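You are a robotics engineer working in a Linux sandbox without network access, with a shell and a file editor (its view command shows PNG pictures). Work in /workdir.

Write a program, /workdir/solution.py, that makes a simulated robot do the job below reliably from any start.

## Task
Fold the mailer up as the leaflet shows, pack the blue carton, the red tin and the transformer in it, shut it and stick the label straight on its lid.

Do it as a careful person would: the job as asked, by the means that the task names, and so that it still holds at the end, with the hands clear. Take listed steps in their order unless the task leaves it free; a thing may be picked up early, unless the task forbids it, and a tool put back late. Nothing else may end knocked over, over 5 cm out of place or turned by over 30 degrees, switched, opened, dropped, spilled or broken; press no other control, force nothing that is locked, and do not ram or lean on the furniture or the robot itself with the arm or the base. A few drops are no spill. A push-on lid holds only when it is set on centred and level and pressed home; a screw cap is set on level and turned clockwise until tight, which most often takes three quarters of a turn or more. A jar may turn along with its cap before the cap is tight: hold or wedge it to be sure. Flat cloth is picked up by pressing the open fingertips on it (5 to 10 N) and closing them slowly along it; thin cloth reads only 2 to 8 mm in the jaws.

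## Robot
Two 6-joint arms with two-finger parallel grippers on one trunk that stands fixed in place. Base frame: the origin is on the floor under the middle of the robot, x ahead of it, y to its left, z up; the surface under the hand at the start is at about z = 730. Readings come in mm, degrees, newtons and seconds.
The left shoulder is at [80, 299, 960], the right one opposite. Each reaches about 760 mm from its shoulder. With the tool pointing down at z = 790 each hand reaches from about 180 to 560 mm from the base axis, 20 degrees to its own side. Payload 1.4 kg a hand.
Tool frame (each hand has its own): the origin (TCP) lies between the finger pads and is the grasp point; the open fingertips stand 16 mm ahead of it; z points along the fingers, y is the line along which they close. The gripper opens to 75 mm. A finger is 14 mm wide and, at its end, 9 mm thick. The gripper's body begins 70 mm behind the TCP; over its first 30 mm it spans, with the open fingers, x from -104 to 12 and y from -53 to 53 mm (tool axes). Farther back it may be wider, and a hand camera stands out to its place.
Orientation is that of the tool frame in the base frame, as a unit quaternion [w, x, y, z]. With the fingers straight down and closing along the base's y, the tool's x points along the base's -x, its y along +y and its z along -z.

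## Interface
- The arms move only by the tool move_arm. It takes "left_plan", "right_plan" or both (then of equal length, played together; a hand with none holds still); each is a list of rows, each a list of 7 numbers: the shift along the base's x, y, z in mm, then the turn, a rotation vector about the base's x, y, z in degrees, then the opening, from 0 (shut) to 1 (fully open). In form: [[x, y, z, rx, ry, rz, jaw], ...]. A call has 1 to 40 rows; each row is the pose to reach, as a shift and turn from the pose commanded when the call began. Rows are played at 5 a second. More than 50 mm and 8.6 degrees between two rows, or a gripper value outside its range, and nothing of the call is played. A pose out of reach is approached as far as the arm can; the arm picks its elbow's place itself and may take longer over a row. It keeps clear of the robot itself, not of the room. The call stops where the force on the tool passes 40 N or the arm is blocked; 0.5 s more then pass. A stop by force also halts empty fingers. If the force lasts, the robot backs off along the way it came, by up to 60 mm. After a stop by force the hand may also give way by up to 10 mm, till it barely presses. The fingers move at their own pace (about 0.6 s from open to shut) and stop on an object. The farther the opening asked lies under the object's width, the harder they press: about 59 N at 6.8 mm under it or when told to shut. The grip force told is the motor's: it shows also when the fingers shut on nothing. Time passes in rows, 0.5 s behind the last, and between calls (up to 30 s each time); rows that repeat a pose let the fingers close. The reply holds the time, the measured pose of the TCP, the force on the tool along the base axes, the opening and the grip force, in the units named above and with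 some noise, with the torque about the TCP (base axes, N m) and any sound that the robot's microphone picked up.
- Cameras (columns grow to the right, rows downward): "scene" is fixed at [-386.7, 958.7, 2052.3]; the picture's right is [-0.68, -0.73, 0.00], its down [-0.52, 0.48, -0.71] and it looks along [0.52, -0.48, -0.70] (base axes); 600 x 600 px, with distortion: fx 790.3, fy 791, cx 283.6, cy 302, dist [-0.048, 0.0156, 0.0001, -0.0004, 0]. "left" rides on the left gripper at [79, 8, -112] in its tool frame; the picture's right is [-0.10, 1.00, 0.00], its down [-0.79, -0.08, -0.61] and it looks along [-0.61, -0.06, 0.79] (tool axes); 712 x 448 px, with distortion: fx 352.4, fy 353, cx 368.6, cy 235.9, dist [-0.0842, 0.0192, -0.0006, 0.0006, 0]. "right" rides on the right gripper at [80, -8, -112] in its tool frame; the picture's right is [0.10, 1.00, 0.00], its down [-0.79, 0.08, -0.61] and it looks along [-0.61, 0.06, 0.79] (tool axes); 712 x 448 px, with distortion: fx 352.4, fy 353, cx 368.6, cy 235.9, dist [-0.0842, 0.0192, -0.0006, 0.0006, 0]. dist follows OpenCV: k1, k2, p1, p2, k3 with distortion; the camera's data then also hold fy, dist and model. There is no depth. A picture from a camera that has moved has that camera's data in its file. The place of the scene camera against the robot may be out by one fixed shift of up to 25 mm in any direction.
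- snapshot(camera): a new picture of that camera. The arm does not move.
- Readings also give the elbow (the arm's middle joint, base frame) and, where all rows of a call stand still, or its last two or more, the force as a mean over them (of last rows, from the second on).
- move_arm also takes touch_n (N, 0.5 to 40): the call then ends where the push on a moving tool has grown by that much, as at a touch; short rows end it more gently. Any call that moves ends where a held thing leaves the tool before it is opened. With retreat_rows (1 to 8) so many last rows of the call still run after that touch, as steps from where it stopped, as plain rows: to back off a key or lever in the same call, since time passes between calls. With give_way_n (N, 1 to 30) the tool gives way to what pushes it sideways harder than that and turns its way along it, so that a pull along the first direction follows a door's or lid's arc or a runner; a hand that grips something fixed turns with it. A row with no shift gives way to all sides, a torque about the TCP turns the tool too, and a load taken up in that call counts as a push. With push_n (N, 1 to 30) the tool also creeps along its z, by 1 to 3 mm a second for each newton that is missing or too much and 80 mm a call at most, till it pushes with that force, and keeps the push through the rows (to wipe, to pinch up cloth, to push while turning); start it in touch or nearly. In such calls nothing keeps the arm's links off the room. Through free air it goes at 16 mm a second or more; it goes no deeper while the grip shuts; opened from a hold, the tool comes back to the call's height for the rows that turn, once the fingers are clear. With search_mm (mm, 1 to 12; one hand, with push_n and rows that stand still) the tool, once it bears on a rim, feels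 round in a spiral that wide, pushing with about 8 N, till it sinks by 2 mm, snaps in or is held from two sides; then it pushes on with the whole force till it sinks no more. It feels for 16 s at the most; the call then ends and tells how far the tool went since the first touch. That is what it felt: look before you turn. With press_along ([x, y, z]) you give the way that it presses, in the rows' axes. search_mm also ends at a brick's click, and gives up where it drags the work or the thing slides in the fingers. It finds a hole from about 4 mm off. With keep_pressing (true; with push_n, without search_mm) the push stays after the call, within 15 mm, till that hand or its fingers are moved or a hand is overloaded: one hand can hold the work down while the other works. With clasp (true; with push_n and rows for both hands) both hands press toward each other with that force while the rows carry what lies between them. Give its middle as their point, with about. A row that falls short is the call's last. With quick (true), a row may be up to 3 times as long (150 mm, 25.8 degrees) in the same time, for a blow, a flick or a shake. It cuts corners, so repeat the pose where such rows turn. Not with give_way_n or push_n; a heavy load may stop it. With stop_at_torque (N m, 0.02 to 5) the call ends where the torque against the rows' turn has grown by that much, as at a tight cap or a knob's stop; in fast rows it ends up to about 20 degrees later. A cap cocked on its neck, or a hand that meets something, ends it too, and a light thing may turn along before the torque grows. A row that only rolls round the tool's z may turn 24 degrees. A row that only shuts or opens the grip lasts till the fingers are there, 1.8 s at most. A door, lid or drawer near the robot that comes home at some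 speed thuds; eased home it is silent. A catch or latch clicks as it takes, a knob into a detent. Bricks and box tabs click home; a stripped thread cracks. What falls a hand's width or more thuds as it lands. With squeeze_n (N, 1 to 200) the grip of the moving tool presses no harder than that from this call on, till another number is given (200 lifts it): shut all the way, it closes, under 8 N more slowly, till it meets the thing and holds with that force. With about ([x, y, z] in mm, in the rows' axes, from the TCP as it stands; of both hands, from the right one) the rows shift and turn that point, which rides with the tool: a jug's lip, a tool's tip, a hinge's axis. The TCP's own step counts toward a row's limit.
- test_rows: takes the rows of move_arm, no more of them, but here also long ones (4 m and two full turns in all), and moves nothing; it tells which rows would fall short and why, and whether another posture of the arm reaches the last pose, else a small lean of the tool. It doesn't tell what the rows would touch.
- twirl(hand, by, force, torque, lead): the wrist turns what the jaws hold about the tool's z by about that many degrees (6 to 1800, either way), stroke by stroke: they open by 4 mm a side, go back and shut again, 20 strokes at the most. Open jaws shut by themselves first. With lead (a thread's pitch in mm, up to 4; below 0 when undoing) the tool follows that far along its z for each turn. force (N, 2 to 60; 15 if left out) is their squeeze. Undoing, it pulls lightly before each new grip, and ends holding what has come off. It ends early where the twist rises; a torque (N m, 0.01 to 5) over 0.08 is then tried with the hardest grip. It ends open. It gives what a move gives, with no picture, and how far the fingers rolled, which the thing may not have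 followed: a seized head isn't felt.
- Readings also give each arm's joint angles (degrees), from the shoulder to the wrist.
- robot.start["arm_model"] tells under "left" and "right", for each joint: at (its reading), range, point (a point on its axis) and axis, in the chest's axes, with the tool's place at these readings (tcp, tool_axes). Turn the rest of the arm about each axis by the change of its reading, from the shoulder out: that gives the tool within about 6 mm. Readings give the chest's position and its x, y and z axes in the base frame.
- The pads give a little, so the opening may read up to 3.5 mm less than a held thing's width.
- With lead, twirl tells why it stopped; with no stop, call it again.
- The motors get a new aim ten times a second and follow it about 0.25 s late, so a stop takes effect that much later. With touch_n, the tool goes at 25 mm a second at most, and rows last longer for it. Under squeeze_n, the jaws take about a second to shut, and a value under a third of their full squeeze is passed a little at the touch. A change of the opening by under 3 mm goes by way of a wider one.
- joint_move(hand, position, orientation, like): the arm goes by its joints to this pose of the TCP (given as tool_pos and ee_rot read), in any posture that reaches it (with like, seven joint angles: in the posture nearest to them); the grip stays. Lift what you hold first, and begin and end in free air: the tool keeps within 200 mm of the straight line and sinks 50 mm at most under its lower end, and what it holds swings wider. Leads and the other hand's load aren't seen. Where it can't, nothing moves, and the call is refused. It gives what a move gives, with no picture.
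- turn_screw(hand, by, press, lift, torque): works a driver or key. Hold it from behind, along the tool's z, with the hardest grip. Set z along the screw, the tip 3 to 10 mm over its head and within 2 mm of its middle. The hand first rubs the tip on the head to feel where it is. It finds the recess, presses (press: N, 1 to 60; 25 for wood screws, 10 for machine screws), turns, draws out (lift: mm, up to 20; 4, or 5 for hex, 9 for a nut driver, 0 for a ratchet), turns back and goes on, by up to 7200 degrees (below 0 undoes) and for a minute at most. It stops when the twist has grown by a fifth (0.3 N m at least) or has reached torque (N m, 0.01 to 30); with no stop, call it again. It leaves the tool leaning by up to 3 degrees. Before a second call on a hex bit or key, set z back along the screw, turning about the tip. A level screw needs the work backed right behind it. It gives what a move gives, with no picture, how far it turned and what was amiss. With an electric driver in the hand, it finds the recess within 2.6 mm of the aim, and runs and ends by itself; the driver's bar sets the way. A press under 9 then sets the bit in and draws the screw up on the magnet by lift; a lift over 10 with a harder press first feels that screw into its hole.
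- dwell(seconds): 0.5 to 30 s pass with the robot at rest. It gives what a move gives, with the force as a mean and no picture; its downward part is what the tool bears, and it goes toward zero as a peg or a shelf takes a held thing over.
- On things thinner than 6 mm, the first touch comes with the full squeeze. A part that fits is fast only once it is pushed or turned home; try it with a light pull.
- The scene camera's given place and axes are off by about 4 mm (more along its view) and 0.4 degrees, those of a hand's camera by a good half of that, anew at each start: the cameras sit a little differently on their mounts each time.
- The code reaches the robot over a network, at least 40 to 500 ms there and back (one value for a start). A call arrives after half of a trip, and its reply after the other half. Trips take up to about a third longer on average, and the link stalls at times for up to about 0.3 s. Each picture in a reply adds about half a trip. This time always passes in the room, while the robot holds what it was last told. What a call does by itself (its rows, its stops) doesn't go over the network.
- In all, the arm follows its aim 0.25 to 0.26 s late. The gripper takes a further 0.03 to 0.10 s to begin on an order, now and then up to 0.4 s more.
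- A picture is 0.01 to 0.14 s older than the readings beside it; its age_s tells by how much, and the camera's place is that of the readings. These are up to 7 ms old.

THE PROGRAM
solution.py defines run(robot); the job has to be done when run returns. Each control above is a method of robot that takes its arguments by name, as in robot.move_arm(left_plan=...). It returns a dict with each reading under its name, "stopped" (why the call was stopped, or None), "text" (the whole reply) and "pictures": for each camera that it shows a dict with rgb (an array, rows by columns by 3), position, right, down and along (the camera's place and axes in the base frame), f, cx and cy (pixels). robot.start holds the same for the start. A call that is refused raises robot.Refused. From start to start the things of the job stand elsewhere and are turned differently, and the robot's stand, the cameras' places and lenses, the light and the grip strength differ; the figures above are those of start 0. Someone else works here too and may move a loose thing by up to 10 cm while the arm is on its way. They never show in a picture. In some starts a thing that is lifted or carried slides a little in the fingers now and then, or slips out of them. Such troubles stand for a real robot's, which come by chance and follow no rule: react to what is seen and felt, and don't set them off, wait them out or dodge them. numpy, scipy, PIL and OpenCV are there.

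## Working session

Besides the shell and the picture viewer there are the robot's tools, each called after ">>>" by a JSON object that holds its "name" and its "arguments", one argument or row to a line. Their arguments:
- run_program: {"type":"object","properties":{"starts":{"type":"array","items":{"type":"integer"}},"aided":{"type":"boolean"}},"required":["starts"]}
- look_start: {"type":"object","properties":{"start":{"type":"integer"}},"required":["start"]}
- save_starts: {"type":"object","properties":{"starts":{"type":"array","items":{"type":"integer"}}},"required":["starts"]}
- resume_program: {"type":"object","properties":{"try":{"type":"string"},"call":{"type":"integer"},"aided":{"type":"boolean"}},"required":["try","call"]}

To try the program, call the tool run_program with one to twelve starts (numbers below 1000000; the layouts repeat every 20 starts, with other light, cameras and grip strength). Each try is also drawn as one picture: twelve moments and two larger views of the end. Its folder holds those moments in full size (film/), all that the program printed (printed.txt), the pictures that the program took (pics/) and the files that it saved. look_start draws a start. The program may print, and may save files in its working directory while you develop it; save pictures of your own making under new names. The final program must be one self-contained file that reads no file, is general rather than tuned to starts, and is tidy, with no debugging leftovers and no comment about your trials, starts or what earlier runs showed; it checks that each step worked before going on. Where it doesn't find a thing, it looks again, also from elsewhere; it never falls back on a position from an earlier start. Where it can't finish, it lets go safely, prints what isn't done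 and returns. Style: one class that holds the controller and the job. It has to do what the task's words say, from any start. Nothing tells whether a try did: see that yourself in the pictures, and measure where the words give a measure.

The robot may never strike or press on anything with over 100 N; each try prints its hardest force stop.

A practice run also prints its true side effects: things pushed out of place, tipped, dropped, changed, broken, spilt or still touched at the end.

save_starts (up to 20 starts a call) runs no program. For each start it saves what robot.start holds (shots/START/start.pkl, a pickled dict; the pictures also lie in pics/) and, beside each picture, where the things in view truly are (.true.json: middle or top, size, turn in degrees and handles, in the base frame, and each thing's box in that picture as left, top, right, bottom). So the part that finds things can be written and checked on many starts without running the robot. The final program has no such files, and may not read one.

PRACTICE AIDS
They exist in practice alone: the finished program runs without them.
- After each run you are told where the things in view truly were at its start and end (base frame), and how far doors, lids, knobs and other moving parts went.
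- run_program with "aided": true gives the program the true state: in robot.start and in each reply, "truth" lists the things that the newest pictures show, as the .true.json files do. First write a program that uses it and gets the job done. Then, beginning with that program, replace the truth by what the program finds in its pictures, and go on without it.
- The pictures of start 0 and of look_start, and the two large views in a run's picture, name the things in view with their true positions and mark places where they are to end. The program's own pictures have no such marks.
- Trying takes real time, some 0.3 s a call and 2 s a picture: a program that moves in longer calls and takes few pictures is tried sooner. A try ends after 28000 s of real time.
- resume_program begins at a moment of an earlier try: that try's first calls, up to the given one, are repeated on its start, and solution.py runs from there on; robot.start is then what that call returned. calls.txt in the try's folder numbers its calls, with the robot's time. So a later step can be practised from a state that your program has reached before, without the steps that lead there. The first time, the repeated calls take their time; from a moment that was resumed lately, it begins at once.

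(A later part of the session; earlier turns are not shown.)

>>> {"name": "run_program", "arguments": {
  "starts": [54,55,74,76,79,88,71,63,65,67,69,77],
  "aided": true
}}

```text
start 54: the program ran to its end; ended at 1014 s after 454 calls; force stops 0; side effects: none; picture: runs/113_start54/film.png
truly, at the start (base frame, mm): mailer middle [381.0, 110.0, 742.0], turned -90.0 degrees; blue carton middle [530.0, 422.0, 752.0], turned 21.0 degrees; mailer inside top [385.0, 110.0, 744.0], turned -90.0 degrees; red tin middle [639.0, 326.0, 751.0], turned 166.0 degrees; transformer middle [437.0, 393.0, 752.0], turned -165.0 degrees; label middle [551.0, -165.0, 816.0], turned -90.0 degrees; mailer right front ear middle [295.0, -7.0, 742.0], turned to -0.0 degrees (shut 90.0, open 0.0); mailer left inner wall middle [380.0, 296.0, 742.0], turned to -0.0 degrees (shut 90.0, open 0.0); mailer left wall top middle [381.0, 264.0, 742.0], turned to -0.0 degrees (shut 90.0, open 0.0); mailer left outer wall middle [381.0, 232.0, 742.0], turned to 0.0 degrees (shut 90.0, open 0.0); mailer left front ear middle [294.0, 225.0, 742.0], turned to -0.0 degrees (shut 90.0, open 0.0); mailer right wall top middle [382.0, -45.0, 742.0], turned to -0.0 degrees (shut 90.0, open 0.0); mailer right outer wall middle [382.0, -13.0, 742.0], turned to 0.0 degrees (shut 90.0, open 0.0); mailer right inner wall middle [382.0, -77.0, 742.0], turned to -0.0 degrees (shut 90.0, open 0.0); mailer front wall middle [294.0, 109.0, 742.0], turned to 0.0 degrees (shut 90.0, open 0.0); mailer left back ear middle [467.0, 226.0, 742.0], turned to 0.0 degrees (shut 90.0, open 0.0)
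truly, at the end (base frame, mm): mailer middle [393.0, 102.0, 742.0], turned -86.0 degrees; label middle [395.0, 84.0, 800.0], turned -85.0 degrees; mailer left wall top middle [387.0, 192.0, 800.0], turned to 92.7 degrees (shut 90.0, open 0.0); mailer left front ear middle [352.0, 190.0, 772.0], turned to 89.5 degrees (shut 90.0, open 0.0); mailer left outer wall middle [386.0, 196.0, 772.0], turned to 89.5 degrees (shut 90.0, open 0.0); mailer left lid wing middle [387.0, 184.0, 777.0], turned to 91.3 degrees (shut 90.0, open 0.0); mailer left inner wall middle [387.0, 189.0, 772.0], turned to 86.6 degrees (shut 90.0, open 0.0); mailer lid middle [394.0, 102.0, 798.0], turned to 91.1 degrees (shut 90.0, open 0.0); mailer front wall middle [332.0, 98.0, 771.0], turned to 85.8 degrees (shut 90.0, open 0.0); mailer tuck flap middle [337.0, 98.0, 770.0], turned to 88.4 degrees (shut 90.0, open 0.0); mailer back wall middle [451.0, 107.0, 772.0], turned to 91.2 degrees (shut 90.0, open 0.0); mailer right wall top middle [400.0, 12.0, 800.0], turned to 91.1 degrees (shut 90.0, open 0.0); mailer right front ear middle [365.0, 10.0, 772.0], turned to 89.5 degrees (shut 90.0, open 0.0); mailer right outer wall middle [400.0, 9.0, 772.0], turned to 89.5 degrees (shut 90.0, open 0.0); cable reeler supply drum middle [120.0, 730.0, 1030.0], turned to 0.0 degrees (shut 0.0, open 360.0); packing board middle [451.0, 110.0, 735.0], turned -90.0 degrees
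truly, parts that move: mailer right front ear turns from 90 (shut) to 0 (open) degrees: -0 at the start, -16.5 to 160.7 on the way, 89.5 at the end; mailer left inner wall turns from 90 (shut) to 0 (open) degrees: -0 at the start, -0 to 100.2 on the way, 86.6 at the end; mailer left wall top turns from 90 (shut) to 0 (open) degrees: -0 at the start, -0 to 97.5 on the way, 92.7 at the end; mailer left outer wall turns from 90 (shut) to 0 (open) degrees: 0 at the start, -1 to 90.5 on the way, 89.5 at the end; mailer left front ear turns from 90 (shut) to 0 (open) degrees: -0 at the start, -16.5 to 161.9 on the way, 89.5 at the end; mailer right wall top turns from 90 (shut) to 0 (open) degrees: -0 at the start, -0 to 92.4 on the way, 91.1 at the end; mailer right outer wall turns from 90 (shut) to 0 (open) degrees: 0 at the start, 0 to 90.5 on the way, 89.5 at the end; mailer right inner wall turns from 90 (shut) to 0 (open) degrees: -0 at the start, -0 to 104.7 on the way, 88.2 at the end

start 55: the program ran to its end; ended at 851 s after 465 calls; force stops 1, the hardest at 40 N; side effects: none; picture: runs/113_start55/film.png
truly, at the start (base frame, mm): mailer middle [328.0, 75.0, 742.0], turned -92.0 degrees; blue carton middle [359.0, 373.0, 752.0], turned 130.0 degrees; mailer inside top [332.0, 75.0, 744.0], turned -92.0 degrees; red tin middle [617.0, 345.0, 751.0], turned 80.0 degrees; transformer middle [453.0, 263.0, 752.0], turned -63.0 degrees; label middle [489.0, -205.0, 816.0], turned -92.0 degrees; mailer right front ear middle [238.0, -39.0, 742.0], turned to -0.0 degrees (shut 90.0, open 0.0); mailer right outer wall middle [325.0, -48.0, 742.0], turned to 0.0 degrees (shut 90.0, open 0.0); mailer right wall top middle [324.0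, -80.0, 742.0], turned to -0.0 degrees (shut 90.0, open 0.0); mailer right inner wall middle [323.0, -112.0, 742.0], turned to -0.0 degrees (shut 90.0, open 0.0); mailer front wall middle [241.0, 77.0, 742.0], turned to 0.0 degrees (shut 90.0, open 0.0); mailer right back ear middle [412.0, -44.0, 742.0], turned to 0.0 degrees (shut 90.0, open 0.0); mailer left inner wall middle [333.0, 261.0, 742.0], turned to -0.0 degrees (shut 90.0, open 0.0); mailer left wall top middle [333.0, 229.0, 742.0], turned to -0.0 degrees (shut 90.0, open 0.0); packing board middle [398.0, 73.0, 735.0], turned -92.0 degrees; mailer back wall middle [416.0, 72.0, 742.0], turned to -0.0 degrees (shut 90.0, open 0.0)
truly, at the end (base frame, mm): mailer middle [378.0, 67.0, 742.0], turned -90.0 degrees; blue carton middle [400.0, 100.0, 755.0], turned 90.0 degrees; mailer inside top [382.0, 67.0, 744.0], turned -90.0 degrees; red tin middle [398.0, 31.0, 754.0], turned 98.0 degrees; transformer middle [351.0, 39.0, 755.0], turned 0.0 degrees; label middle [489.0, -205.0, 816.0], turned -92.0 degrees; mailer right lid wing middle [429.0, -14.0, 861.0], turned to 90.3 degrees (shut 90.0, open 0.0); mailer left lid wing middle [428.0, 147.0, 861.0], turned to 96.2 degrees (shut 90.0, open 0.0); mailer right wall top middle [379.0, -23.0, 801.0], turned to 87.5 degrees (shut 90.0, open 0.0); mailer left wall top middle [378.0, 157.0, 800.0], turned to 91.0 degrees (shut 90.0, open 0.0); mailer left outer wall middle [378.0, 161.0, 772.0], turned to 89.5 degrees (shut 90.0, open 0.0); mailer right outer wall middle [379.0, -26.0, 772.0], turned to 89.5 degrees (shut 90.0, open 0.0); mailer left front ear middle [342.0, 157.0, 772.0], turned to 89.5 degrees (shut 90.0, open 0.0); mailer right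 front ear middle [343.0, -23.0, 772.0], turned to 89.5 degrees (shut 90.0, open 0.0); mailer right inner wall middle [379.0, -19.0, 772.0], turned to 91.8 degrees (shut 90.0, open 0.0); mailer left inner wall middle [378.0, 154.0, 772.0], turned to 88.3 degrees (shut 90.0, open 0.0)
truly, parts that move: mailer right front ear turns from 90 (shut) to 0 (open) degrees: -0 at the start, -10.8 to 160.6 on the way, 89.5 at the end; mailer right outer wall turns from 90 (shut) to 0 (open) degrees: 0 at the start, 0 to 90.5 on the way, 89.5 at the end; mailer right wall top turns from 90 (shut) to 0 (open) degrees: -0 at the start, -0 to 92.5 on the way, 87.5 at the end; mailer right inner wall turns from 90 (shut) to 0 (open) degrees: -0 at the start, -0 to 111.8 on the way, 91.8 at the end; mailer front wall turns from 90 (shut) to 0 (open) degrees: 0 at the start, 0 to 141.5 on the way, 84.9 at the end; mailer right back ear turns from 90 (shut) to 0 (open) degrees: 0 at the start, -0.4 to 163.9 on the way, 89.5 at the end; mailer left inner wall turns from 90 (shut) to 0 (open) degrees: -0 at the start, -0 to 109 on the way, 88.3 at the end; mailer left wall top turns from 90 (shut) to 0 (open) degrees: -0 at the start, -0 to 92.5 on the way, 91 at the end

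start 74: the program ran to its end; ended at 946 s after 456 calls; force stops 0; side effects: none; picture: runs/113_start74/film.png
truly, at the start (base frame, mm): mailer middle [381.0, 110.0, 742.0], turned -90.0 degrees; blue carton middle [530.0, 422.0, 752.0], turned 21.0 degrees; mailer inside top [385.0, 110.0, 744.0], turned -90.0 degrees; red tin middle [639.0, 326.0, 751.0], turned 166.0 degrees; transformer middle [437.0, 393.0, 752.0], turned -165.0 degrees; label middle [551.0, -165.0, 816.0], turned -90.0 degrees; mailer right front ear middle [295.0, -7.0, 742.0], turned to -0.0 degrees (shut 90.0, open 0.0); cable reeler supply drum middle [120.0, 730.0, 1030.0], turned to 0.0 degrees (shut 0.0, open 360.0); mailer right outer wall middle [382.0, -13.0, 742.0], turned to 0.0 degrees (shut 90.0, open 0.0); mailer right wall top middle [382.0, -45.0, 742.0], turned to -0.0 degrees (shut 90.0, open 0.0); mailer front wall middle [294.0, 109.0, 742.0], turned to 0.0 degrees (shut 90.0, open 0.0); mailer right inner wall middle [382.0, -77.0, 742.0], turned to -0.0 degrees (shut 90.0, open 0.0); mailer right back ear middle [469.0, -6.0, 742.0], turned to 0.0 degrees (shut 90.0, open 0.0); packing board middle [451.0, 110.0, 735.0], turned -90.0 degrees; mailer back wall middle [470.0, 110.0, 742.0], turned to -0.0 degrees (shut 90.0, open 0.0); mailer left front ear middle [294.0, 225.0, 742.0], turned to -0.0 degrees (shut 90.0, open 0.0)
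truly, at the end (base frame, mm): mailer middle [391.0, 105.0, 742.0], turned -85.0 degrees; label middle [391.0, 89.0, 800.0], turned -85.0 degrees; mailer left wall top middle [383.0, 195.0, 800.0], turned to 92.9 degrees (shut 90.0, open 0.0); mailer left outer wall middle [383.0, 198.0, 772.0], turned to 89.5 degrees (shut 90.0, open 0.0); mailer left lid wing middle [384.0, 187.0, 777.0], turned to 88.9 degrees (shut 90.0, open 0.0); mailer left inner wall middle [384.0, 191.0, 772.0], turned to 86.4 degrees (shut 90.0, open 0.0); mailer lid middle [391.0, 105.0, 798.0], turned to 91.0 degrees (shut 90.0, open 0.0); mailer front wall middle [330.0, 100.0, 771.0], turned to 86.1 degrees (shut 90.0, open 0.0); mailer tuck flap middle [334.0, 100.0, 770.0], turned to 88.5 degrees (shut 90.0, open 0.0); mailer back wall middle [449.0, 110.0, 772.0], turned to 91.3 degrees (shut 90.0, open 0.0); mailer right wall top middle [398.0, 15.0, 801.0], turned to 88.9 degrees (shut 90.0, open 0.0); mailer right front ear middle [363.0, 12.0, 772.0], turned to 89.5 degrees (shut 90.0, open 0.0); mailer right outer wall middle [398.0, 12.0, 772.0], turned to 89.5 degrees (shut 90.0, open 0.0); mailer right inner wall middle [398.0, 19.0, 772.0], turned to 90.4 degrees (shut 90.0, open 0.0); packing board middle [451.0, 110.0, 735.0], turned -90.0 degrees; mailer right lid wing middle [397.0, 23.0, 777.0], turned to 90.8 degrees (shut 90.0, open 0.0)
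truly, parts that move: mailer right front ear turns from 90 (shut) to 0 (open) degrees: -0 at the start, -13.2 to 162.9 on the way, 89.5 at the end; cable reeler supply drum turns from 0 (shut) to 360 (open) degrees: 0 at the start, 0 to 0 on the way, 0 at the end; mailer right outer wall turns from 90 (shut) to 0 (open) degrees: 0 at the start, 0 to 90.5 on the way, 89.5 at the end; mailer right wall top turns from 90 (shut) to 0 (open) degrees: -0 at the start, -0 to 98.5 on the way, 88.9 at the end; mailer front wall turns from 90 (shut) to 0 (open) degrees: 0 at the start, 0 to 142.6 on the way, 86.1 at the end; mailer right inner wall turns from 90 (shut) to 0 (open) degrees: -0 at the start, -0 to 111.2 on the way, 90.4 at the end; mailer right back ear turns from 90 (shut) to 0 (open) degrees: 0 at the start, -0.6 to 159.5 on the way, 89.5 at the end; mailer back wall turns from 90 (shut) to 0 (open) degrees: -0 at the start, -0 to 134.5 on the way, 91.3 at the end

start 76: the program ran to its end; ended at 1154 s after 477 calls; force stops 0; side effects: none; picture: runs/113_start76/film.png
truly, at the start (base frame, mm): mailer middle [329.0, 50.0, 742.0], turned -90.0 degrees; blue carton middle [479.0, 251.0, 752.0], turned 97.0 degrees; mailer inside top [333.0, 50.0, 744.0], turned -90.0 degrees; red tin middle [593.0, 385.0, 751.0], turned -98.0 degrees; transformer middle [447.0, 359.0, 752.0], turned -27.0 degrees; label middle [495.0, -226.0, 816.0], turned -90.0 degrees; mailer right front ear middle [241.0, -65.0, 742.0], turned to -0.0 degrees (shut 90.0, open 0.0); mailer right outer wall middle [328.0, -72.0, 742.0], turned to 0.0 degrees (shut 90.0, open 0.0); mailer front wall middle [241.0, 51.0, 742.0], turned to 0.0 degrees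 (shut 90.0, open 0.0); mailer right wall top middle [328.0, -105.0, 742.0], turned to -0.0 degrees (shut 90.0, open 0.0); mailer right inner wall middle [327.0, -136.0, 742.0], turned to -0.0 degrees (shut 90.0, open 0.0); mailer right back ear middle [415.0, -66.0, 742.0], turned to 0.0 degrees (shut 90.0, open 0.0); packing board middle [399.0, 50.0, 735.0], turned -90.0 degrees; mailer back wall middle [417.0, 50.0, 742.0], turned to -0.0 degrees (shut 90.0, open 0.0); mailer left inner wall middle [330.0, 237.0, 742.0], turned to -0.0 degrees (shut 90.0, open 0.0); mailer left wall top middle [330.0, 205.0, 742.0], turned to -0.0 degrees (shut 90.0, open 0.0)
truly, at the end (base frame, mm): mailer middle [366.0, 40.0, 742.0], turned -87.0 degrees; label middle [364.0, 27.0, 800.0], turned -87.0 degrees; mailer left wall top middle [360.0, 130.0, 800.0], turned to 92.5 degrees (shut 90.0, open 0.0); mailer right wall top middle [371.0, -50.0, 801.0], turned to 89.8 degrees (shut 90.0, open 0.0); mailer left outer wall middle [360.0, 133.0, 772.0], turned to 89.5 degrees (shut 90.0, open 0.0); mailer left lid wing middle [361.0, 122.0, 777.0], turned to 88.9 degrees (shut 90.0, open 0.0); mailer left inner wall middle [361.0, 126.0, 772.0], turned to 86.8 degrees (shut 90.0, open 0.0); mailer right front ear middle [336.0, -52.0, 772.0], turned to 89.5 degrees (shut 90.0, open 0.0); mailer right outer wall middle [371.0, -54.0, 772.0], turned to 89.5 degrees (shut 90.0, open 0.0); mailer right inner wall middle [370.0, -46.0, 772.0], turned to 89.5 degrees (shut 90.0, open 0.0); label feeder middle [533.0, -226.0, 778.0], turned -90.0 degrees; mailer right lid wing middle [370.0, -41.0, 777.0], turned to 92.6 degrees (shut 90.0, open 0.0); cable reeler supply drum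 middle [70.0, 680.0, 1030.0], turned to 0.0 degrees (shut 0.0, open 360.0); mailer lid middle [366.0, 40.0, 798.0], turned to 91.0 degrees (shut 90.0, open 0.0); mailer front wall middle [305.0, 36.0, 771.0], turned to 86.3 degrees (shut 90.0, open 0.0); cable reeler crank middle [506.0, 680.0, 1042.0], turned to 0.0 degrees (shut 0.0, open 360.0)
truly, parts that move: mailer right front ear turns from 90 (shut) to 0 (open) degrees: -0 at the start, -18.2 to 163.2 on the way, 89.5 at the end; mailer right outer wall turns from 90 (shut) to 0 (open) degrees: 0 at the start, 0 to 90.5 on the way, 89.5 at the end; mailer front wall turns from 90 (shut) to 0 (open) degrees: 0 at the start, 0 to 144.5 on the way, 86.3 at the end; mailer right wall top turns from 90 (shut) to 0 (open) degrees: -0 at the start, -0 to 98.6 on the way, 89.8 at the end; mailer right inner wall turns from 90 (shut) to 0 (open) degrees: -0 at the start, -0 to 106.1 on the way, 89.5 at the end; mailer right back ear turns from 90 (shut) to 0 (open) degrees: 0 at the start, -1 to 162.9 on the way, 89.5 at the end; mailer back wall turns from 90 (shut) to 0 (open) degrees: -0 at the start, -0 to 134.8 on the way, 91.3 at the end; mailer left inner wall turns from 90 (shut) to 0 (open) degrees: -0 at the start, -0 to 105 on the way, 86.8 at the end

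start 79: the program ran to its end; ended at 1074 s after 465 calls; force stops 0; side effects: none; picture: runs/113_start79/film.png
truly, at the start (base frame, mm): mailer middle [372.0, 172.0, 742.0], turned -90.0 degrees; blue carton middle [612.0, 353.0, 752.0], turned -47.0 degrees; mailer inside top [376.0, 172.0, 744.0], turned -90.0 degrees; red tin middle [491.0, 373.0, 751.0], turned 141.0 degrees; transformer middle [393.0, 452.0, 752.0], turned 134.0 degrees; label middle [539.0, -104.0, 816.0], turned -90.0 degrees; mailer right front ear middle [285.0, 56.0, 742.0], turned to -0.0 degrees (shut 90.0, open 0.0); mailer right wall top middle [371.0, 17.0, 742.0], turned to -0.0 degrees (shut 90.0, open 0.0); mailer right inner wall middle [371.0, -15.0, 742.0], turned to -0.0 degrees (shut 90.0, open 0.0); mailer right outer wall middle [371.0, 49.0, 742.0], turned to 0.0 degrees (shut 90.0, open 0.0); mailer left front ear middle [285.0, 288.0, 742.0], turned to -0.0 degrees (shut 90.0, open 0.0); mailer front wall middle [284.0, 172.0, 742.0], turned to 0.0 degrees (shut 90.0, open 0.0); mailer left wall top middle [372.0, 326.0, 742.0], turned to -0.0 degrees (shut 90.0, open 0.0); mailer left inner wall middle [372.0, 358.0, 742.0], turned to -0.0 degrees (shut 90.0, open 0.0); mailer left outer wall middle [372.0, 294.0, 742.0], turned to 0.0 degrees (shut 90.0, open 0.0); mailer right back ear middle [458.0, 55.0, 742.0], turned to 0.0 degrees (shut 90.0, open 0.0)
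truly, at the end (base frame, mm): mailer middle [383.0, 166.0, 742.0], turned -85.0 degrees; label middle [383.0, 147.0, 800.0], turned -85.0 degrees; mailer left wall top middle [375.0, 256.0, 801.0], turned to 88.6 degrees (shut 90.0, open 0.0); mailer left front ear middle [339.0, 252.0, 773.0], turned to 89.5 degrees (shut 90.0, open 0.0); mailer left outer wall middle [374.0, 259.0, 772.0], turned to 89.5 degrees (shut 90.0, open 0.0); mailer left lid wing middle [375.0, 248.0, 777.0], turned to 89.0 degrees (shut 90.0, open 0.0); mailer lid middle [383.0, 166.0, 798.0], turned to 91.0 degrees (shut 90.0, open 0.0); mailer front wall middle [322.0, 160.0, 771.0], turned to 84.3 degrees (shut 90.0, open 0.0); mailer tuck flap middle [327.0, 161.0, 770.0], turned to 88.4 degrees (shut 90.0, open 0.0); mailer back wall middle [441.0, 171.0, 772.0], turned to 91.3 degrees (shut 90.0, open 0.0); packing board middle [442.0, 171.0, 735.0], turned -90.0 degrees; mailer right wall top middle [392.0, 76.0, 801.0], turned to 83.5 degrees (shut 90.0, open 0.0); mailer right lid wing middle [391.0, 85.0, 777.0], turned to 91.4 degrees (shut 90.0, open 0.0); mailer right front ear middle [356.0, 73.0, 773.0], turned to 89.5 degrees (shut 90.0, open 0.0); mailer right inner wall middle [391.0, 80.0, 773.0], turned to 95.8 degrees (shut 90.0, open 0.0); mailer right outer wall middle [392.0, 73.0, 772.0], turned to 89.5 degrees (shut 90.0, open 0.0)
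truly, parts that move: mailer right front ear turns from 90 (shut) to 0 (open) degrees: -0 at the start, -7.6 to 159 on the way, 89.5 at the end; mailer right wall top turns from 90 (shut) to 0 (open) degrees: -0 at the start, -0 to 92.1 on the way, 83.5 at the end; mailer right inner wall turns from 90 (shut) to 0 (open) degrees: -0 at the start, -0 to 111.8 on the way, 95.8 at the end; mailer right outer wall turns from 90 (shut) to 0 (open) degrees: 0 at the start, 0 to 90.5 on the way, 89.5 at the end; mailer left front ear turns from 90 (shut) to 0 (open) degrees: -0 at the start, -4.2 to 163.7 on the way, 89.5 at the end; mailer front wall turns from 90 (shut) to 0 (open) degrees: 0 at the start, 0 to 137.6 on the way, 84.3 at the end; mailer left wall top turns from 90 (shut) to 0 (open) degrees: -0 at the start, -0 to 89 on the way, 88.6 at the end; mailer left inner wall turns from 90 (shut) to 0 (open) degrees: -0 at the start, -0 to 105.1 on the way, 90.7 at the end

start 88: the program ran to its end; ended at 982 s after 487 calls; force stops 0; side effects: none; picture: runs/113_start88/film.png
truly, at the start (base frame, mm): mailer middle [324.0, 65.0, 742.0], turned -90.0 degrees; blue carton middle [412.0, 354.0, 752.0], turned 91.0 degrees; mailer inside top [328.0, 65.0, 744.0], turned -90.0 degrees; red tin middle [593.0, 236.0, 751.0], turned 111.0 degrees; transformer middle [483.0, 258.0, 752.0], turned -102.0 degrees; label middle [492.0, -210.0, 816.0], turned -90.0 degrees; mailer right front ear middle [237.0, -51.0, 742.0], turned to -0.0 degrees (shut 90.0, open 0.0); mailer right outer wall middle [324.0, -58.0, 742.0], turned to 0.0 degrees (shut 90.0, open 0.0); mailer right wall top middle [324.0, -90.0, 742.0], turned to -0.0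 degrees (shut 90.0, open 0.0); mailer right inner wall middle [324.0, -122.0, 742.0], turned to -0.0 degrees (shut 90.0, open 0.0); mailer front wall middle [236.0, 65.0, 742.0], turned to 0.0 degrees (shut 90.0, open 0.0); mailer right back ear middle [411.0, -51.0, 742.0], turned to 0.0 degrees (shut 90.0, open 0.0); mailer left inner wall middle [324.0, 252.0, 742.0], turned to -0.0 degrees (shut 90.0, open 0.0); mailer left wall top middle [324.0, 220.0, 742.0], turned to -0.0 degrees (shut 90.0, open 0.0); mailer left outer wall middle [324.0, 187.0, 742.0], turned to 0.0 degrees (shut 90.0, open 0.0); mailer left front ear middle [237.0, 181.0, 742.0], turned to -0.0 degrees (shut 90.0, open 0.0)
truly, at the end (base frame, mm): mailer middle [372.0, 44.0, 742.0], turned -88.0 degrees; label middle [371.0, 29.0, 800.0], turned -89.0 degrees; mailer left wall top middle [369.0, 134.0, 800.0], turned to 91.9 degrees (shut 90.0, open 0.0); mailer left front ear middle [334.0, 133.0, 772.0], turned to 89.5 degrees (shut 90.0, open 0.0); mailer left outer wall middle [369.0, 137.0, 772.0], turned to 89.5 degrees (shut 90.0, open 0.0); mailer right wall top middle [375.0, -47.0, 801.0], turned to 89.9 degrees (shut 90.0, open 0.0); mailer left lid wing middle [369.0, 126.0, 777.0], turned to 88.9 degrees (shut 90.0, open 0.0); mailer left inner wall middle [369.0, 130.0, 772.0], turned to 87.4 degrees (shut 90.0, open 0.0); mailer right front ear middle [340.0, -48.0, 772.0], turned to 89.5 degrees (shut 90.0, open 0.0); label feeder middle [530.0, -210.0, 778.0], turned -90.0 degrees; mailer right outer wall middle [375.0, -50.0, 772.0], turned to 89.5 degrees (shut 90.0, open 0.0); mailer right inner wall middle [375.0, -43.0, 772.0], turned to 89.4 degrees (shut 90.0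, open 0.0); mailer right lid wing middle [375.0, -36.0, 777.0], turned to 95.2 degrees (shut 90.0, open 0.0); cable reeler supply drum middle [70.0, 680.0, 1030.0], turned to 0.0 degrees (shut 0.0, open 360.0); mailer lid middle [372.0, 44.0, 798.0], turned to 91.1 degrees (shut 90.0, open 0.0); mailer front wall middle [311.0, 42.0, 771.0], turned to 86.1 degrees (shut 90.0, open 0.0)
truly, parts that move: mailer right front ear turns from 90 (shut) to 0 (open) degrees: -0 at the start, -16.1 to 161.4 on the way, 89.5 at the end; mailer right outer wall turns from 90 (shut) to 0 (open) degrees: 0 at the start, 0 to 90.5 on the way, 89.5 at the end; mailer right wall top turns from 90 (shut) to 0 (open) degrees: -0 at the start, -0 to 98.8 on the way, 89.9 at the end; mailer right inner wall turns from 90 (shut) to 0 (open) degrees: -0 at the start, -0 to 108.5 on the way, 89.4 at the end; mailer front wall turns from 90 (shut) to 0 (open) degrees: 0 at the start, 0 to 143.7 on the way, 86.1 at the end; mailer right back ear turns from 90 (shut) to 0 (open) degrees: 0 at the start, -0.8 to 163.2 on the way, 89.5 at the end; mailer left inner wall turns from 90 (shut) to 0 (open) degrees: -0 at the start, -0 to 110.6 on the way, 87.4 at the end; mailer left wall top turns from 90 (shut) to 0 (open) degrees: -0 at the start, -0 to 97.9 on the way, 91.9 at the end

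start 71: the program ran to its end; ended at 1121 s after 523 calls; force stops 0; side effects: none; picture: runs/113_start71/film.png
truly, at the start (base frame, mm): mailer middle [320.0, 52.0, 742.0], turned -90.0 degrees; blue carton middle [589.0, 184.0, 752.0], turned 92.0 degrees; mailer inside top [324.0, 52.0, 744.0], turned -90.0 degrees; red tin middle [608.0, 373.0, 750.0], turned 89.0 degrees; transformer middle [467.0, 248.0, 752.0], turned 26.0 degrees; label middle [489.0, -223.0, 816.0], turned -90.0 degrees; mailer right front ear middle [233.0, -64.0, 742.0], turned to -0.0 degrees (shut 90.0, open 0.0); mailer right outer wall middle [320.0, -71.0, 742.0], turned to 0.0 degrees (shut 90.0, open 0.0); mailer front wall middle [232.0, 52.0, 742.0], turned to 0.0 degrees (shut 90.0, open 0.0); mailer right wall top middle [320.0, -103.0, 742.0], turned to -0.0 degrees (shut 90.0, open 0.0); mailer right inner wall middle [320.0, -135.0, 742.0], turned to -0.0 degrees (shut 90.0, open 0.0); mailer right back ear middle [407.0, -64.0, 742.0], turned to 0.0 degrees (shut 90.0, open 0.0); packing board middle [390.0, 52.0, 735.0], turned -90.0 degrees; mailer back wall middle [408.0, 52.0, 742.0], turned to -0.0 degrees (shut 90.0, open 0.0); mailer left inner wall middle [319.0, 239.0, 742.0], turned to -0.0 degrees (shut 90.0, open 0.0); mailer left wall top middle [319.0, 207.0, 742.0], turned to -0.0 degrees (shut 90.0, open 0.0)
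truly, at the end (base frame, mm): mailer middle [359.0, 41.0, 742.0], turned -86.0 degrees; label middle [359.0, 26.0, 800.0], turned -87.0 degrees; mailer left wall top middle [352.0, 131.0, 800.0], turned to 92.0 degrees (shut 90.0, open 0.0); mailer left outer wall middle [352.0, 134.0, 772.0], turned to 89.5 degrees (shut 90.0, open 0.0); mailer left lid wing middle [353.0, 123.0, 777.0], turned to 89.4 degrees (shut 90.0, open 0.0); mailer left inner wall middle [352.0, 127.0, 772.0], turned to 87.3 degrees (shut 90.0, open 0.0); mailer right wall top middle [366.0, -49.0, 800.0], turned to 90.9 degrees (shut 90.0, open 0.0); mailer right front ear middle [330.0, -52.0, 772.0], turned to 89.5 degrees (shut 90.0, open 0.0); mailer right outer wall middle [366.0, -52.0, 772.0], turned to 89.5 degrees (shut 90.0, open 0.0); label feeder middle [527.0, -223.0, 778.0], turned -90.0 degrees; mailer right inner wall middle [365.0, -45.0, 772.0], turned to 88.4 degrees (shut 90.0, open 0.0); mailer right lid wing middle [365.0, -41.0, 777.0], turned to 91.0 degrees (shut 90.0, open 0.0); cable reeler supply drum middle [70.0, 680.0, 1030.0], turned to 0.0 degrees (shut 0.0, open 360.0); mailer lid middle [359.0, 41.0, 798.0], turned to 91.0 degrees (shut 90.0, open 0.0); mailer front wall middle [298.0, 36.0, 771.0], turned to 85.5 degrees (shut 90.0, open 0.0); mailer tuck flap middle [302.0, 37.0, 770.0], turned to 88.5 degrees (shut 90.0, open 0.0)
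truly, parts that move: mailer right front ear turns from 90 (shut) to 0 (open) degrees: -0 at the start, -14 to 165 on the way, 89.5 at the end; mailer right outer wall turns from 90 (shut) to 0 (open) degrees: 0 at the start, 0 to 90.5 on the way, 89.5 at the end; mailer front wall turns from 90 (shut) to 0 (open) degrees: 0 at the start, 0 to 143 on the way, 85.5 at the end; mailer right wall top turns from 90 (shut) to 0 (open) degrees: -0 at the start, -0 to 94.6 on the way, 90.9 at the end; mailer right inner wall turns from 90 (shut) to 0 (open) degrees: -0 at the start, -0 to 100.6 on the way, 88.4 at the end; mailer right back ear turns from 90 (shut) to 0 (open) degrees: 0 at the start, -0.4 to 161.9 on the way, 89.5 at the end; mailer back wall turns from 90 (shut) to 0 (open) degrees: -0 at the start, -0 to 134.1 on the way, 91.3 at the end; mailer left inner wall turns from 90 (shut) to 0 (open) degrees: -0 at the start, -0 to 111.5 on the way, 87.3 at the end

start 63: the program ran to its end; ended at 946 s after 474 calls; force stops 0; side effects: none; picture: runs/113_start63/film.png
truly, at the start (base frame, mm): mailer middle [422.0, 55.0, 742.0], turned -89.0 degrees; blue carton middle [658.0, 344.0, 752.0], turned -112.0 degrees; mailer inside top [426.0, 55.0, 744.0], turned -89.0 degrees; red tin middle [689.0, 246.0, 751.0], turned 155.0 degrees; transformer middle [471.0, 356.0, 752.0], turned 133.0 degrees; label middle [595.0, -217.0, 816.0], turned -89.0 degrees; cable reeler supply drum middle [170.0, 680.0, 1030.0], turned to 0.0 degrees (shut 0.0, open 360.0); mailer right front ear middle [337.0, -63.0, 742.0], turned to -0.0 degrees (shut 90.0, open 0.0); mailer front wall middle [334.0, 53.0, 742.0], turned to 0.0 degrees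 (shut 90.0, open 0.0); mailer right outer wall middle [424.0, -68.0, 742.0], turned to 0.0 degrees (shut 90.0, open 0.0); mailer right wall top middle [425.0, -100.0, 742.0], turned to -0.0 degrees (shut 90.0, open 0.0); mailer right inner wall middle [425.0, -132.0, 742.0], turned to -0.0 degrees (shut 90.0, open 0.0); mailer left front ear middle [333.0, 169.0, 742.0], turned to -0.0 degrees (shut 90.0, open 0.0); mailer right back ear middle [511.0, -60.0, 742.0], turned to 0.0 degrees (shut 90.0, open 0.0); packing board middle [492.0, 56.0, 735.0], turned -89.0 degrees; mailer back wall middle [510.0, 56.0, 742.0], turned to -0.0 degrees (shut 90.0, open 0.0)
truly, at the end (base frame, mm): mailer middle [432.0, 52.0, 742.0], turned -89.0 degrees; label middle [431.0, 32.0, 800.0], turned -89.0 degrees; mailer left wall top middle [430.0, 143.0, 800.0], turned to 92.3 degrees (shut 90.0, open 0.0); mailer left front ear middle [395.0, 142.0, 772.0], turned to 89.5 degrees (shut 90.0, open 0.0); cable reeler supply drum middle [170.0, 680.0, 1030.0], turned to 0.0 degrees (shut 0.0, open 360.0); mailer left outer wall middle [430.0, 146.0, 772.0], turned to 89.5 degrees (shut 90.0, open 0.0); mailer left lid wing middle [430.0, 135.0, 777.0], turned to 89.2 degrees (shut 90.0, open 0.0); mailer left inner wall middle [430.0, 139.0, 772.0], turned to 87.0 degrees (shut 90.0, open 0.0); mailer right wall top middle [434.0, -38.0, 801.0], turned to 89.9 degrees (shut 90.0, open 0.0); mailer right front ear middle [399.0, -39.0, 772.0], turned to 89.5 degrees (shut 90.0, open 0.0); mailer right outer wall middle [434.0, -41.0, 772.0], turned to 89.5 degrees (shut 90.0, open 0.0); mailer right inner wall middle [434.0, -34.0, 772.0], turned to 89.4 degrees (shut 90.0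, open 0.0); mailer right lid wing middle [434.0, -29.0, 777.0], turned to 91.2 degrees (shut 90.0, open 0.0); mailer front wall middle [371.0, 51.0, 771.0], turned to 85.8 degrees (shut 90.0, open 0.0); mailer tuck flap middle [375.0, 51.0, 770.0], turned to 88.5 degrees (shut 90.0, open 0.0); mailer lid middle [432.0, 52.0, 798.0], turned to 91.0 degrees (shut 90.0, open 0.0)
truly, parts that move: cable reeler supply drum turns from 0 (shut) to 360 (open) degrees: 0 at the start, 0 to 0 on the way, 0 at the end; mailer right front ear turns from 90 (shut) to 0 (open) degrees: -0 at the start, -12.3 to 165.1 on the way, 89.5 at the end; mailer front wall turns from 90 (shut) to 0 (open) degrees: 0 at the start, 0 to 142.2 on the way, 85.8 at the end; mailer right outer wall turns from 90 (shut) to 0 (open) degrees: 0 at the start, 0 to 90.5 on the way, 89.5 at the end; mailer right wall top turns from 90 (shut) to 0 (open) degrees: -0 at the start, -0 to 95.7 on the way, 89.9 at the end; mailer right inner wall turns from 90 (shut) to 0 (open) degrees: -0 at the start, -0 to 100.7 on the way, 89.4 at the end; mailer left front ear turns from 90 (shut) to 0 (open) degrees: -0 at the start, -12.3 to 167.8 on the way, 89.5 at the end; mailer right back ear turns from 90 (shut) to 0 (open) degrees: 0 at the start, -0.3 to 156.4 on the way, 89.5 at the end

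start 65: the program ran to its end; ended at 996 s after 466 calls; force stops 0; side effects: none; picture: runs/113_start65/film.png
truly, at the start (base frame, mm): mailer middle [324.0, 165.0, 742.0], turned -90.0 degrees; blue carton middle [616.0, 507.0, 751.0], turned 129.0 degrees; mailer inside top [328.0, 165.0, 744.0], turned -90.0 degrees; red tin middle [530.0, 402.0, 751.0], turned -77.0 degrees; transformer middle [606.0, 383.0, 752.0], turned -91.0 degrees; label middle [492.0, -110.0, 816.0], turned -90.0 degrees; mailer right wall top middle [324.0, 10.0, 742.0], turned to -0.0 degrees (shut 90.0, open 0.0); mailer right inner wall middle [324.0, -22.0, 742.0], turned to -0.0 degrees (shut 90.0, open 0.0); mailer right front ear middle [237.0, 49.0, 742.0], turned to -0.0 degrees (shut 90.0, open 0.0); mailer right outer wall middle [324.0, 42.0, 742.0], turned to 0.0 degrees (shut 90.0, open 0.0); mailer left inner wall middle [324.0, 352.0, 742.0], turned to -0.0 degrees (shut 90.0, open 0.0); mailer left front ear middle [237.0, 281.0, 742.0], turned to -0.0 degrees (shut 90.0, open 0.0); mailer left wall top middle [324.0, 320.0, 742.0], turned to -0.0 degrees (shut 90.0, open 0.0); mailer left outer wall middle [324.0, 287.0, 742.0], turned to 0.0 degrees (shut 90.0, open 0.0); mailer right back ear middle [411.0, 49.0, 742.0], turned to 0.0 degrees (shut 90.0, open 0.0); mailer front wall middle [236.0, 165.0, 742.0], turned to 0.0 degrees (shut 90.0, open 0.0)
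truly, at the end (base frame, mm): mailer middle [369.0, 157.0, 742.0], turned -87.0 degrees; label middle [370.0, 134.0, 800.0], turned -87.0 degrees; mailer left wall top middle [364.0, 247.0, 800.0], turned to 92.3 degrees (shut 90.0, open 0.0); mailer left front ear middle [329.0, 245.0, 772.0], turned to 89.5 degrees (shut 90.0, open 0.0); mailer left outer wall middle [364.0, 250.0, 772.0], turned to 89.5 degrees (shut 90.0, open 0.0); mailer left lid wing middle [365.0, 239.0, 777.0], turned to 88.9 degrees (shut 90.0, open 0.0); mailer lid middle [369.0, 157.0, 798.0], turned to 91.0 degrees (shut 90.0, open 0.0); mailer front wall middle [308.0, 154.0, 771.0], turned to 85.1 degrees (shut 90.0, open 0.0); mailer tuck flap middle [313.0, 154.0, 770.0], turned to 88.5 degrees (shut 90.0, open 0.0); mailer back wall middle [427.0, 160.0, 772.0], turned to 91.3 degrees (shut 90.0, open 0.0); packing board middle [394.0, 165.0, 735.0], turned -90.0 degrees; mailer right wall top middle [374.0, 67.0, 801.0], turned to 87.0 degrees (shut 90.0, open 0.0); mailer right lid wing middle [373.0, 75.0, 777.0], turned to 90.4 degrees (shut 90.0, open 0.0); mailer right front ear middle [338.0, 65.0, 772.0], turned to 89.5 degrees (shut 90.0, open 0.0); mailer right inner wall middle [373.0, 71.0, 772.0], turned to 92.2 degrees (shut 90.0, open 0.0); mailer right outer wall middle [374.0, 63.0, 772.0], turned to 89.5 degrees (shut 90.0, open 0.0)
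truly, parts that move: mailer right wall top turns from 90 (shut) to 0 (open) degrees: -0 at the start, -0 to 94.5 on the way, 87 at the end; mailer right inner wall turns from 90 (shut) to 0 (open) degrees: -0 at the start, -0 to 109.1 on the way, 92.2 at the end; mailer right front ear turns from 90 (shut) to 0 (open) degrees: -0 at the start, -11.2 to 160.4 on the way, 89.5 at the end; mailer right outer wall turns from 90 (shut) to 0 (open) degrees: 0 at the start, 0 to 90.5 on the way, 89.5 at the end; mailer left inner wall turns from 90 (shut) to 0 (open) degrees: -0 at the start, -0 to 111 on the way, 87 at the end; mailer left front ear turns from 90 (shut) to 0 (open) degrees: -0 at the start, -11.2 to 162.8 on the way, 89.5 at the end; mailer left wall top turns from 90 (shut) to 0 (open) degrees: -0 at the start, -0.1 to 94.2 on the way, 92.3 at the end; mailer left outer wall turns from 90 (shut) to 0 (open) degrees: 0 at the start, -1 to 90.6 on the way, 89.5 at the end

start 67: the program ran to its end; ended at 997 s after 521 calls; force stops 0; side effects: none; picture: runs/113_start67/film.png
truly, at the start (base frame, mm): mailer middle [325.0, 71.0, 742.0], turned -90.0 degrees; blue carton middle [372.0, 384.0, 752.0], turned 138.0 degrees; mailer inside top [329.0, 71.0, 744.0], turned -90.0 degrees; red tin middle [474.0, 295.0, 751.0], turned -3.0 degrees; transformer middle [623.0, 374.0, 748.0], turned 20.0 degrees; label middle [494.0, -203.0, 816.0], turned -90.0 degrees; mailer left inner wall middle [325.0, 258.0, 742.0], turned to -0.0 degrees (shut 90.0, open 0.0); mailer left wall top middle [325.0, 226.0, 742.0], turned to -0.0 degrees (shut 90.0, open 0.0); mailer left outer wall middle [325.0, 194.0, 742.0], turned to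 0.0 degrees (shut 90.0, open 0.0); mailer left front ear middle [238.0, 187.0, 742.0], turned to -0.0 degrees (shut 90.0, open 0.0); mailer right front ear middle [239.0, -45.0, 742.0], turned to -0.0 degrees (shut 90.0, open 0.0); mailer right outer wall middle [325.0, -51.0, 742.0], turned to 0.0 degrees (shut 90.0, open 0.0); mailer front wall middle [237.0, 71.0, 742.0], turned to 0.0 degrees (shut 90.0, open 0.0); mailer right wall top middle [325.0, -84.0, 742.0], turned to -0.0 degrees (shut 90.0, open 0.0); mailer left back ear middle [411.0, 187.0, 742.0], turned to 0.0 degrees (shut 90.0, open 0.0); mailer right inner wall middle [325.0, -115.0, 742.0], turned to -0.0 degrees (shut 90.0, open 0.0)
truly, at the end (base frame, mm): mailer middle [372.0, 59.0, 742.0], turned -87.0 degrees; label middle [371.0, 42.0, 800.0], turned -88.0 degrees; mailer left wall top middle [368.0, 149.0, 800.0], turned to 93.4 degrees (shut 90.0, open 0.0); mailer left front ear middle [333.0, 147.0, 772.0], turned to 89.5 degrees (shut 90.0, open 0.0); mailer left outer wall middle [368.0, 152.0, 772.0], turned to 89.5 degrees (shut 90.0, open 0.0); mailer left lid wing middle [368.0, 141.0, 777.0], turned to 88.9 degrees (shut 90.0, open 0.0); mailer left inner wall middle [368.0, 145.0, 772.0], turned to 85.9 degrees (shut 90.0, open 0.0); mailer right wall top middle [377.0, -31.0, 801.0], turned to 90.3 degrees (shut 90.0, open 0.0); label feeder middle [532.0, -203.0, 778.0], turned -90.0 degrees; mailer right front ear middle [342.0, -33.0, 772.0], turned to 89.5 degrees (shut 90.0, open 0.0); mailer right outer wall middle [377.0, -35.0, 772.0], turned to 89.5 degrees (shut 90.0, open 0.0); mailer right inner wall middle [377.0, -28.0, 772.0], turned to 89.0 degrees (shut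 90.0, open 0.0); mailer right lid wing middle [376.0, -23.0, 777.0], turned to 91.2 degrees (shut 90.0, open 0.0); mailer lid middle [373.0, 59.0, 798.0], turned to 91.0 degrees (shut 90.0, open 0.0); mailer front wall middle [311.0, 55.0, 771.0], turned to 85.9 degrees (shut 90.0, open 0.0); mailer tuck flap middle [316.0, 56.0, 770.0], turned to 88.5 degrees (shut 90.0, open 0.0)
truly, parts that move: mailer left inner wall turns from 90 (shut) to 0 (open) degrees: -0 at the start, -0 to 102.1 on the way, 85.9 at the end; mailer left wall top turns from 90 (shut) to 0 (open) degrees: -0 at the start, -0 to 98.5 on the way, 93.4 at the end; mailer left outer wall turns from 90 (shut) to 0 (open) degrees: 0 at the start, -0.9 to 90.5 on the way, 89.5 at the end; mailer left front ear turns from 90 (shut) to 0 (open) degrees: -0 at the start, -13.1 to 160.3 on the way, 89.5 at the end; mailer right front ear turns from 90 (shut) to 0 (open) degrees: -0 at the start, -13.1 to 164 on the way, 89.5 at the end; mailer right outer wall turns from 90 (shut) to 0 (open) degrees: 0 at the start, 0 to 90.5 on the way, 89.5 at the end; mailer front wall turns from 90 (shut) to 0 (open) degrees: 0 at the start, 0 to 142.6 on the way, 85.9 at the end; mailer right wall top turns from 90 (shut) to 0 (open) degrees: -0 at the start, -0.1 to 98 on the way, 90.3 at the end

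start 69: the program ran to its end; ended at 1056 s after 487 calls; force stops 0; side effects: none; picture: runs/113_start69/film.png
truly, at the start (base frame, mm): mailer middle [324.0, 65.0, 742.0], turned -90.0 degrees; blue carton middle [545.0, 303.0, 752.0], turned 91.0 degrees; mailer inside top [328.0, 65.0, 744.0], turned -90.0 degrees; red tin middle [370.0, 329.0, 751.0], turned -144.0 degrees; transformer middle [545.0, 369.0, 752.0], turned 177.0 degrees; label middle [492.0, -210.0, 816.0], turned -90.0 degrees; mailer left inner wall middle [324.0, 252.0, 742.0], turned to -0.0 degrees (shut 90.0, open 0.0); mailer right front ear middle [237.0, -51.0, 742.0], turned to -0.0 degrees (shut 90.0, open 0.0); mailer front wall middle [236.0, 65.0, 742.0], turned to 0.0 degrees (shut 90.0, open 0.0); mailer right outer wall middle [324.0, -58.0, 742.0], turned to 0.0 degrees (shut 90.0, open 0.0); mailer left wall top middle [324.0, 220.0, 742.0], turned to -0.0 degrees (shut 90.0, open 0.0); mailer right wall top middle [324.0, -90.0, 742.0], turned to -0.0 degrees (shut 90.0, open 0.0); mailer left outer wall middle [324.0, 187.0, 742.0], turned to 0.0 degrees (shut 90.0, open 0.0); mailer left back ear middle [411.0, 181.0, 742.0], turned to 0.0 degrees (shut 90.0, open 0.0); mailer right inner wall middle [324.0, -122.0, 742.0], turned to -0.0 degrees (shut 90.0, open 0.0); packing board middle [394.0, 65.0, 735.0], turned -90.0 degrees
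truly, at the end (base frame, mm): mailer middle [362.0, 75.0, 742.0], turned -85.0 degrees; label middle [364.0, 60.0, 800.0], turned -86.0 degrees; mailer left wall top middle [355.0, 165.0, 800.0], turned to 92.2 degrees (shut 90.0, open 0.0); mailer left outer wall middle [355.0, 168.0, 772.0], turned to 89.5 degrees (shut 90.0, open 0.0); mailer left lid wing middle [356.0, 156.0, 777.0], turned to 92.3 degrees (shut 90.0, open 0.0); mailer left inner wall middle [355.0, 161.0, 772.0], turned to 87.1 degrees (shut 90.0, open 0.0); label feeder middle [530.0, -210.0, 778.0], turned -90.0 degrees; mailer right wall top middle [370.0, -15.0, 801.0], turned to 89.6 degrees (shut 90.0, open 0.0); mailer lid middle [363.0, 75.0, 798.0], turned to 91.0 degrees (shut 90.0, open 0.0); mailer right front ear middle [335.0, -18.0, 772.0], turned to 89.5 degrees (shut 90.0, open 0.0); mailer front wall middle [302.0, 70.0, 771.0], turned to 86.4 degrees (shut 90.0, open 0.0); mailer tuck flap middle [306.0, 70.0, 770.0], turned to 88.5 degrees (shut 90.0, open 0.0); cable reeler supply drum middle [70.0, 680.0, 1030.0], turned to 0.0 degrees (shut 0.0, open 360.0); mailer right outer wall middle [370.0, -18.0, 772.0], turned to 89.5 degrees (shut 90.0, open 0.0); mailer right inner wall middle [369.0, -11.0, 772.0], turned to 89.7 degrees (shut 90.0, open 0.0); mailer right lid wing middle [369.0, -6.0, 777.0], turned to 90.9 degrees (shut 90.0, open 0.0)
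truly, parts that move: mailer left inner wall turns from 90 (shut) to 0 (open) degrees: -0 at the start, -0 to 111 on the way, 87.1 at the end; mailer right front ear turns from 90 (shut) to 0 (open) degrees: -0 at the start, -17.5 to 164.1 on the way, 89.5 at the end; mailer front wall turns from 90 (shut) to 0 (open) degrees: 0 at the start, 0 to 144.3 on the way, 86.4 at the end; mailer right outer wall turns from 90 (shut) to 0 (open) degrees: 0 at the start, 0 to 90.5 on the way, 89.5 at the end; mailer left wall top turns from 90 (shut) to 0 (open) degrees: -0 at the start, -0 to 98.2 on the way, 92.2 at the end; mailer right wall top turns from 90 (shut) to 0 (open) degrees: -0 at the start, -0 to 98.8 on the way, 89.6 at the end; mailer left outer wall turns from 90 (shut) to 0 (open) degrees: 0 at the start, -0.8 to 90.6 on the way, 89.5 at the end; mailer left back ear turns from 90 (shut) to 0 (open) degrees: 0 at the start, -1.5 to 162.4 on the way, 89.5 at the end

start 77: the program ran to its end; ended at 953 s after 478 calls; force stops 0; side effects: none; picture: runs/113_start77/film.png
truly, at the start (base frame, mm): mailer middle [324.0, 165.0, 742.0], turned -90.0 degrees; blue carton middle [514.0, 473.0, 752.0], turned 150.0 degrees; mailer inside top [328.0, 165.0, 744.0], turned -90.0 degrees; red tin middle [600.0, 426.0, 751.0], turned 117.0 degrees; transformer middle [370.0, 425.0, 752.0], turned 119.0 degrees; label middle [492.0, -110.0, 816.0], turned -90.0 degrees; mailer right wall top middle [324.0, 10.0, 742.0], turned to -0.0 degrees (shut 90.0, open 0.0); mailer right inner wall middle [324.0, -22.0, 742.0], turned to -0.0 degrees (shut 90.0, open 0.0); mailer right outer wall middle [324.0, 42.0, 742.0], turned to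 0.0 degrees (shut 90.0, open 0.0); mailer right front ear middle [237.0, 49.0, 742.0], turned to -0.0 degrees (shut 90.0, open 0.0); mailer right back ear middle [411.0, 49.0, 742.0], turned to 0.0 degrees (shut 90.0, open 0.0); mailer left front ear middle [237.0, 281.0, 742.0], turned to -0.0 degrees (shut 90.0, open 0.0); mailer left inner wall middle [324.0, 352.0, 742.0], turned to -0.0 degrees (shut 90.0, open 0.0); mailer left wall top middle [324.0, 320.0, 742.0], turned to -0.0 degrees (shut 90.0, open 0.0); mailer front wall middle [236.0, 165.0, 742.0], turned to 0.0 degrees (shut 90.0, open 0.0); mailer left outer wall middle [324.0, 287.0, 742.0], turned to 0.0 degrees (shut 90.0, open 0.0)
truly, at the end (base frame, mm): mailer middle [363.0, 164.0, 742.0], turned -87.0 degrees; label middle [363.0, 144.0, 800.0], turned -87.0 degrees; mailer left wall top middle [359.0, 255.0, 800.0], turned to 90.8 degrees (shut 90.0, open 0.0); mailer left front ear middle [323.0, 253.0, 773.0], turned to 89.5 degrees (shut 90.0, open 0.0); mailer left outer wall middle [358.0, 258.0, 772.0], turned to 89.5 degrees (shut 90.0, open 0.0); mailer left lid wing middle [359.0, 246.0, 777.0], turned to 90.2 degrees (shut 90.0, open 0.0); mailer lid middle [363.0, 164.0, 798.0], turned to 91.0 degrees (shut 90.0, open 0.0); mailer front wall middle [302.0, 161.0, 771.0], turned to 84.7 degrees (shut 90.0, open 0.0); mailer tuck flap middle [307.0, 162.0, 770.0], turned to 88.4 degrees (shut 90.0, open 0.0); mailer back wall middle [421.0, 167.0, 772.0], turned to 91.3 degrees (shut 90.0, open 0.0); packing board middle [394.0, 165.0, 735.0], turned -90.0 degrees; mailer right wall top middle [368.0, 74.0, 801.0], turned to 86.9 degrees (shut 90.0, open 0.0); mailer right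 lid wing middle [367.0, 83.0, 777.0], turned to 90.0 degrees (shut 90.0, open 0.0); mailer right front ear middle [332.0, 73.0, 773.0], turned to 89.5 degrees (shut 90.0, open 0.0); mailer right inner wall middle [368.0, 78.0, 772.0], turned to 92.4 degrees (shut 90.0, open 0.0); mailer right outer wall middle [368.0, 71.0, 772.0], turned to 89.5 degrees (shut 90.0, open 0.0)
truly, parts that move: mailer right wall top turns from 90 (shut) to 0 (open) degrees: -0 at the start, -0 to 93.2 on the way, 86.9 at the end; mailer right inner wall turns from 90 (shut) to 0 (open) degrees: -0 at the start, -0 to 109.6 on the way, 92.4 at the end; mailer right outer wall turns from 90 (shut) to 0 (open) degrees: 0 at the start, 0 to 90.5 on the way, 89.5 at the end; mailer right front ear turns from 90 (shut) to 0 (open) degrees: -0 at the start, -10.6 to 163.6 on the way, 89.5 at the end; mailer right back ear turns from 90 (shut) to 0 (open) degrees: 0 at the start, 0 to 157.9 on the way, 89.5 at the end; mailer left front ear turns from 90 (shut) to 0 (open) degrees: -0 at the start, -10.6 to 167.3 on the way, 89.5 at the end; mailer left inner wall turns from 90 (shut) to 0 (open) degrees: -0 at the start, -0.1 to 103.2 on the way, 88.5 at the end; mailer left wall top turns from 90 (shut) to 0 (open) degrees: -0 at the start, -0 to 92.3 on the way, 90.8 at the end
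```

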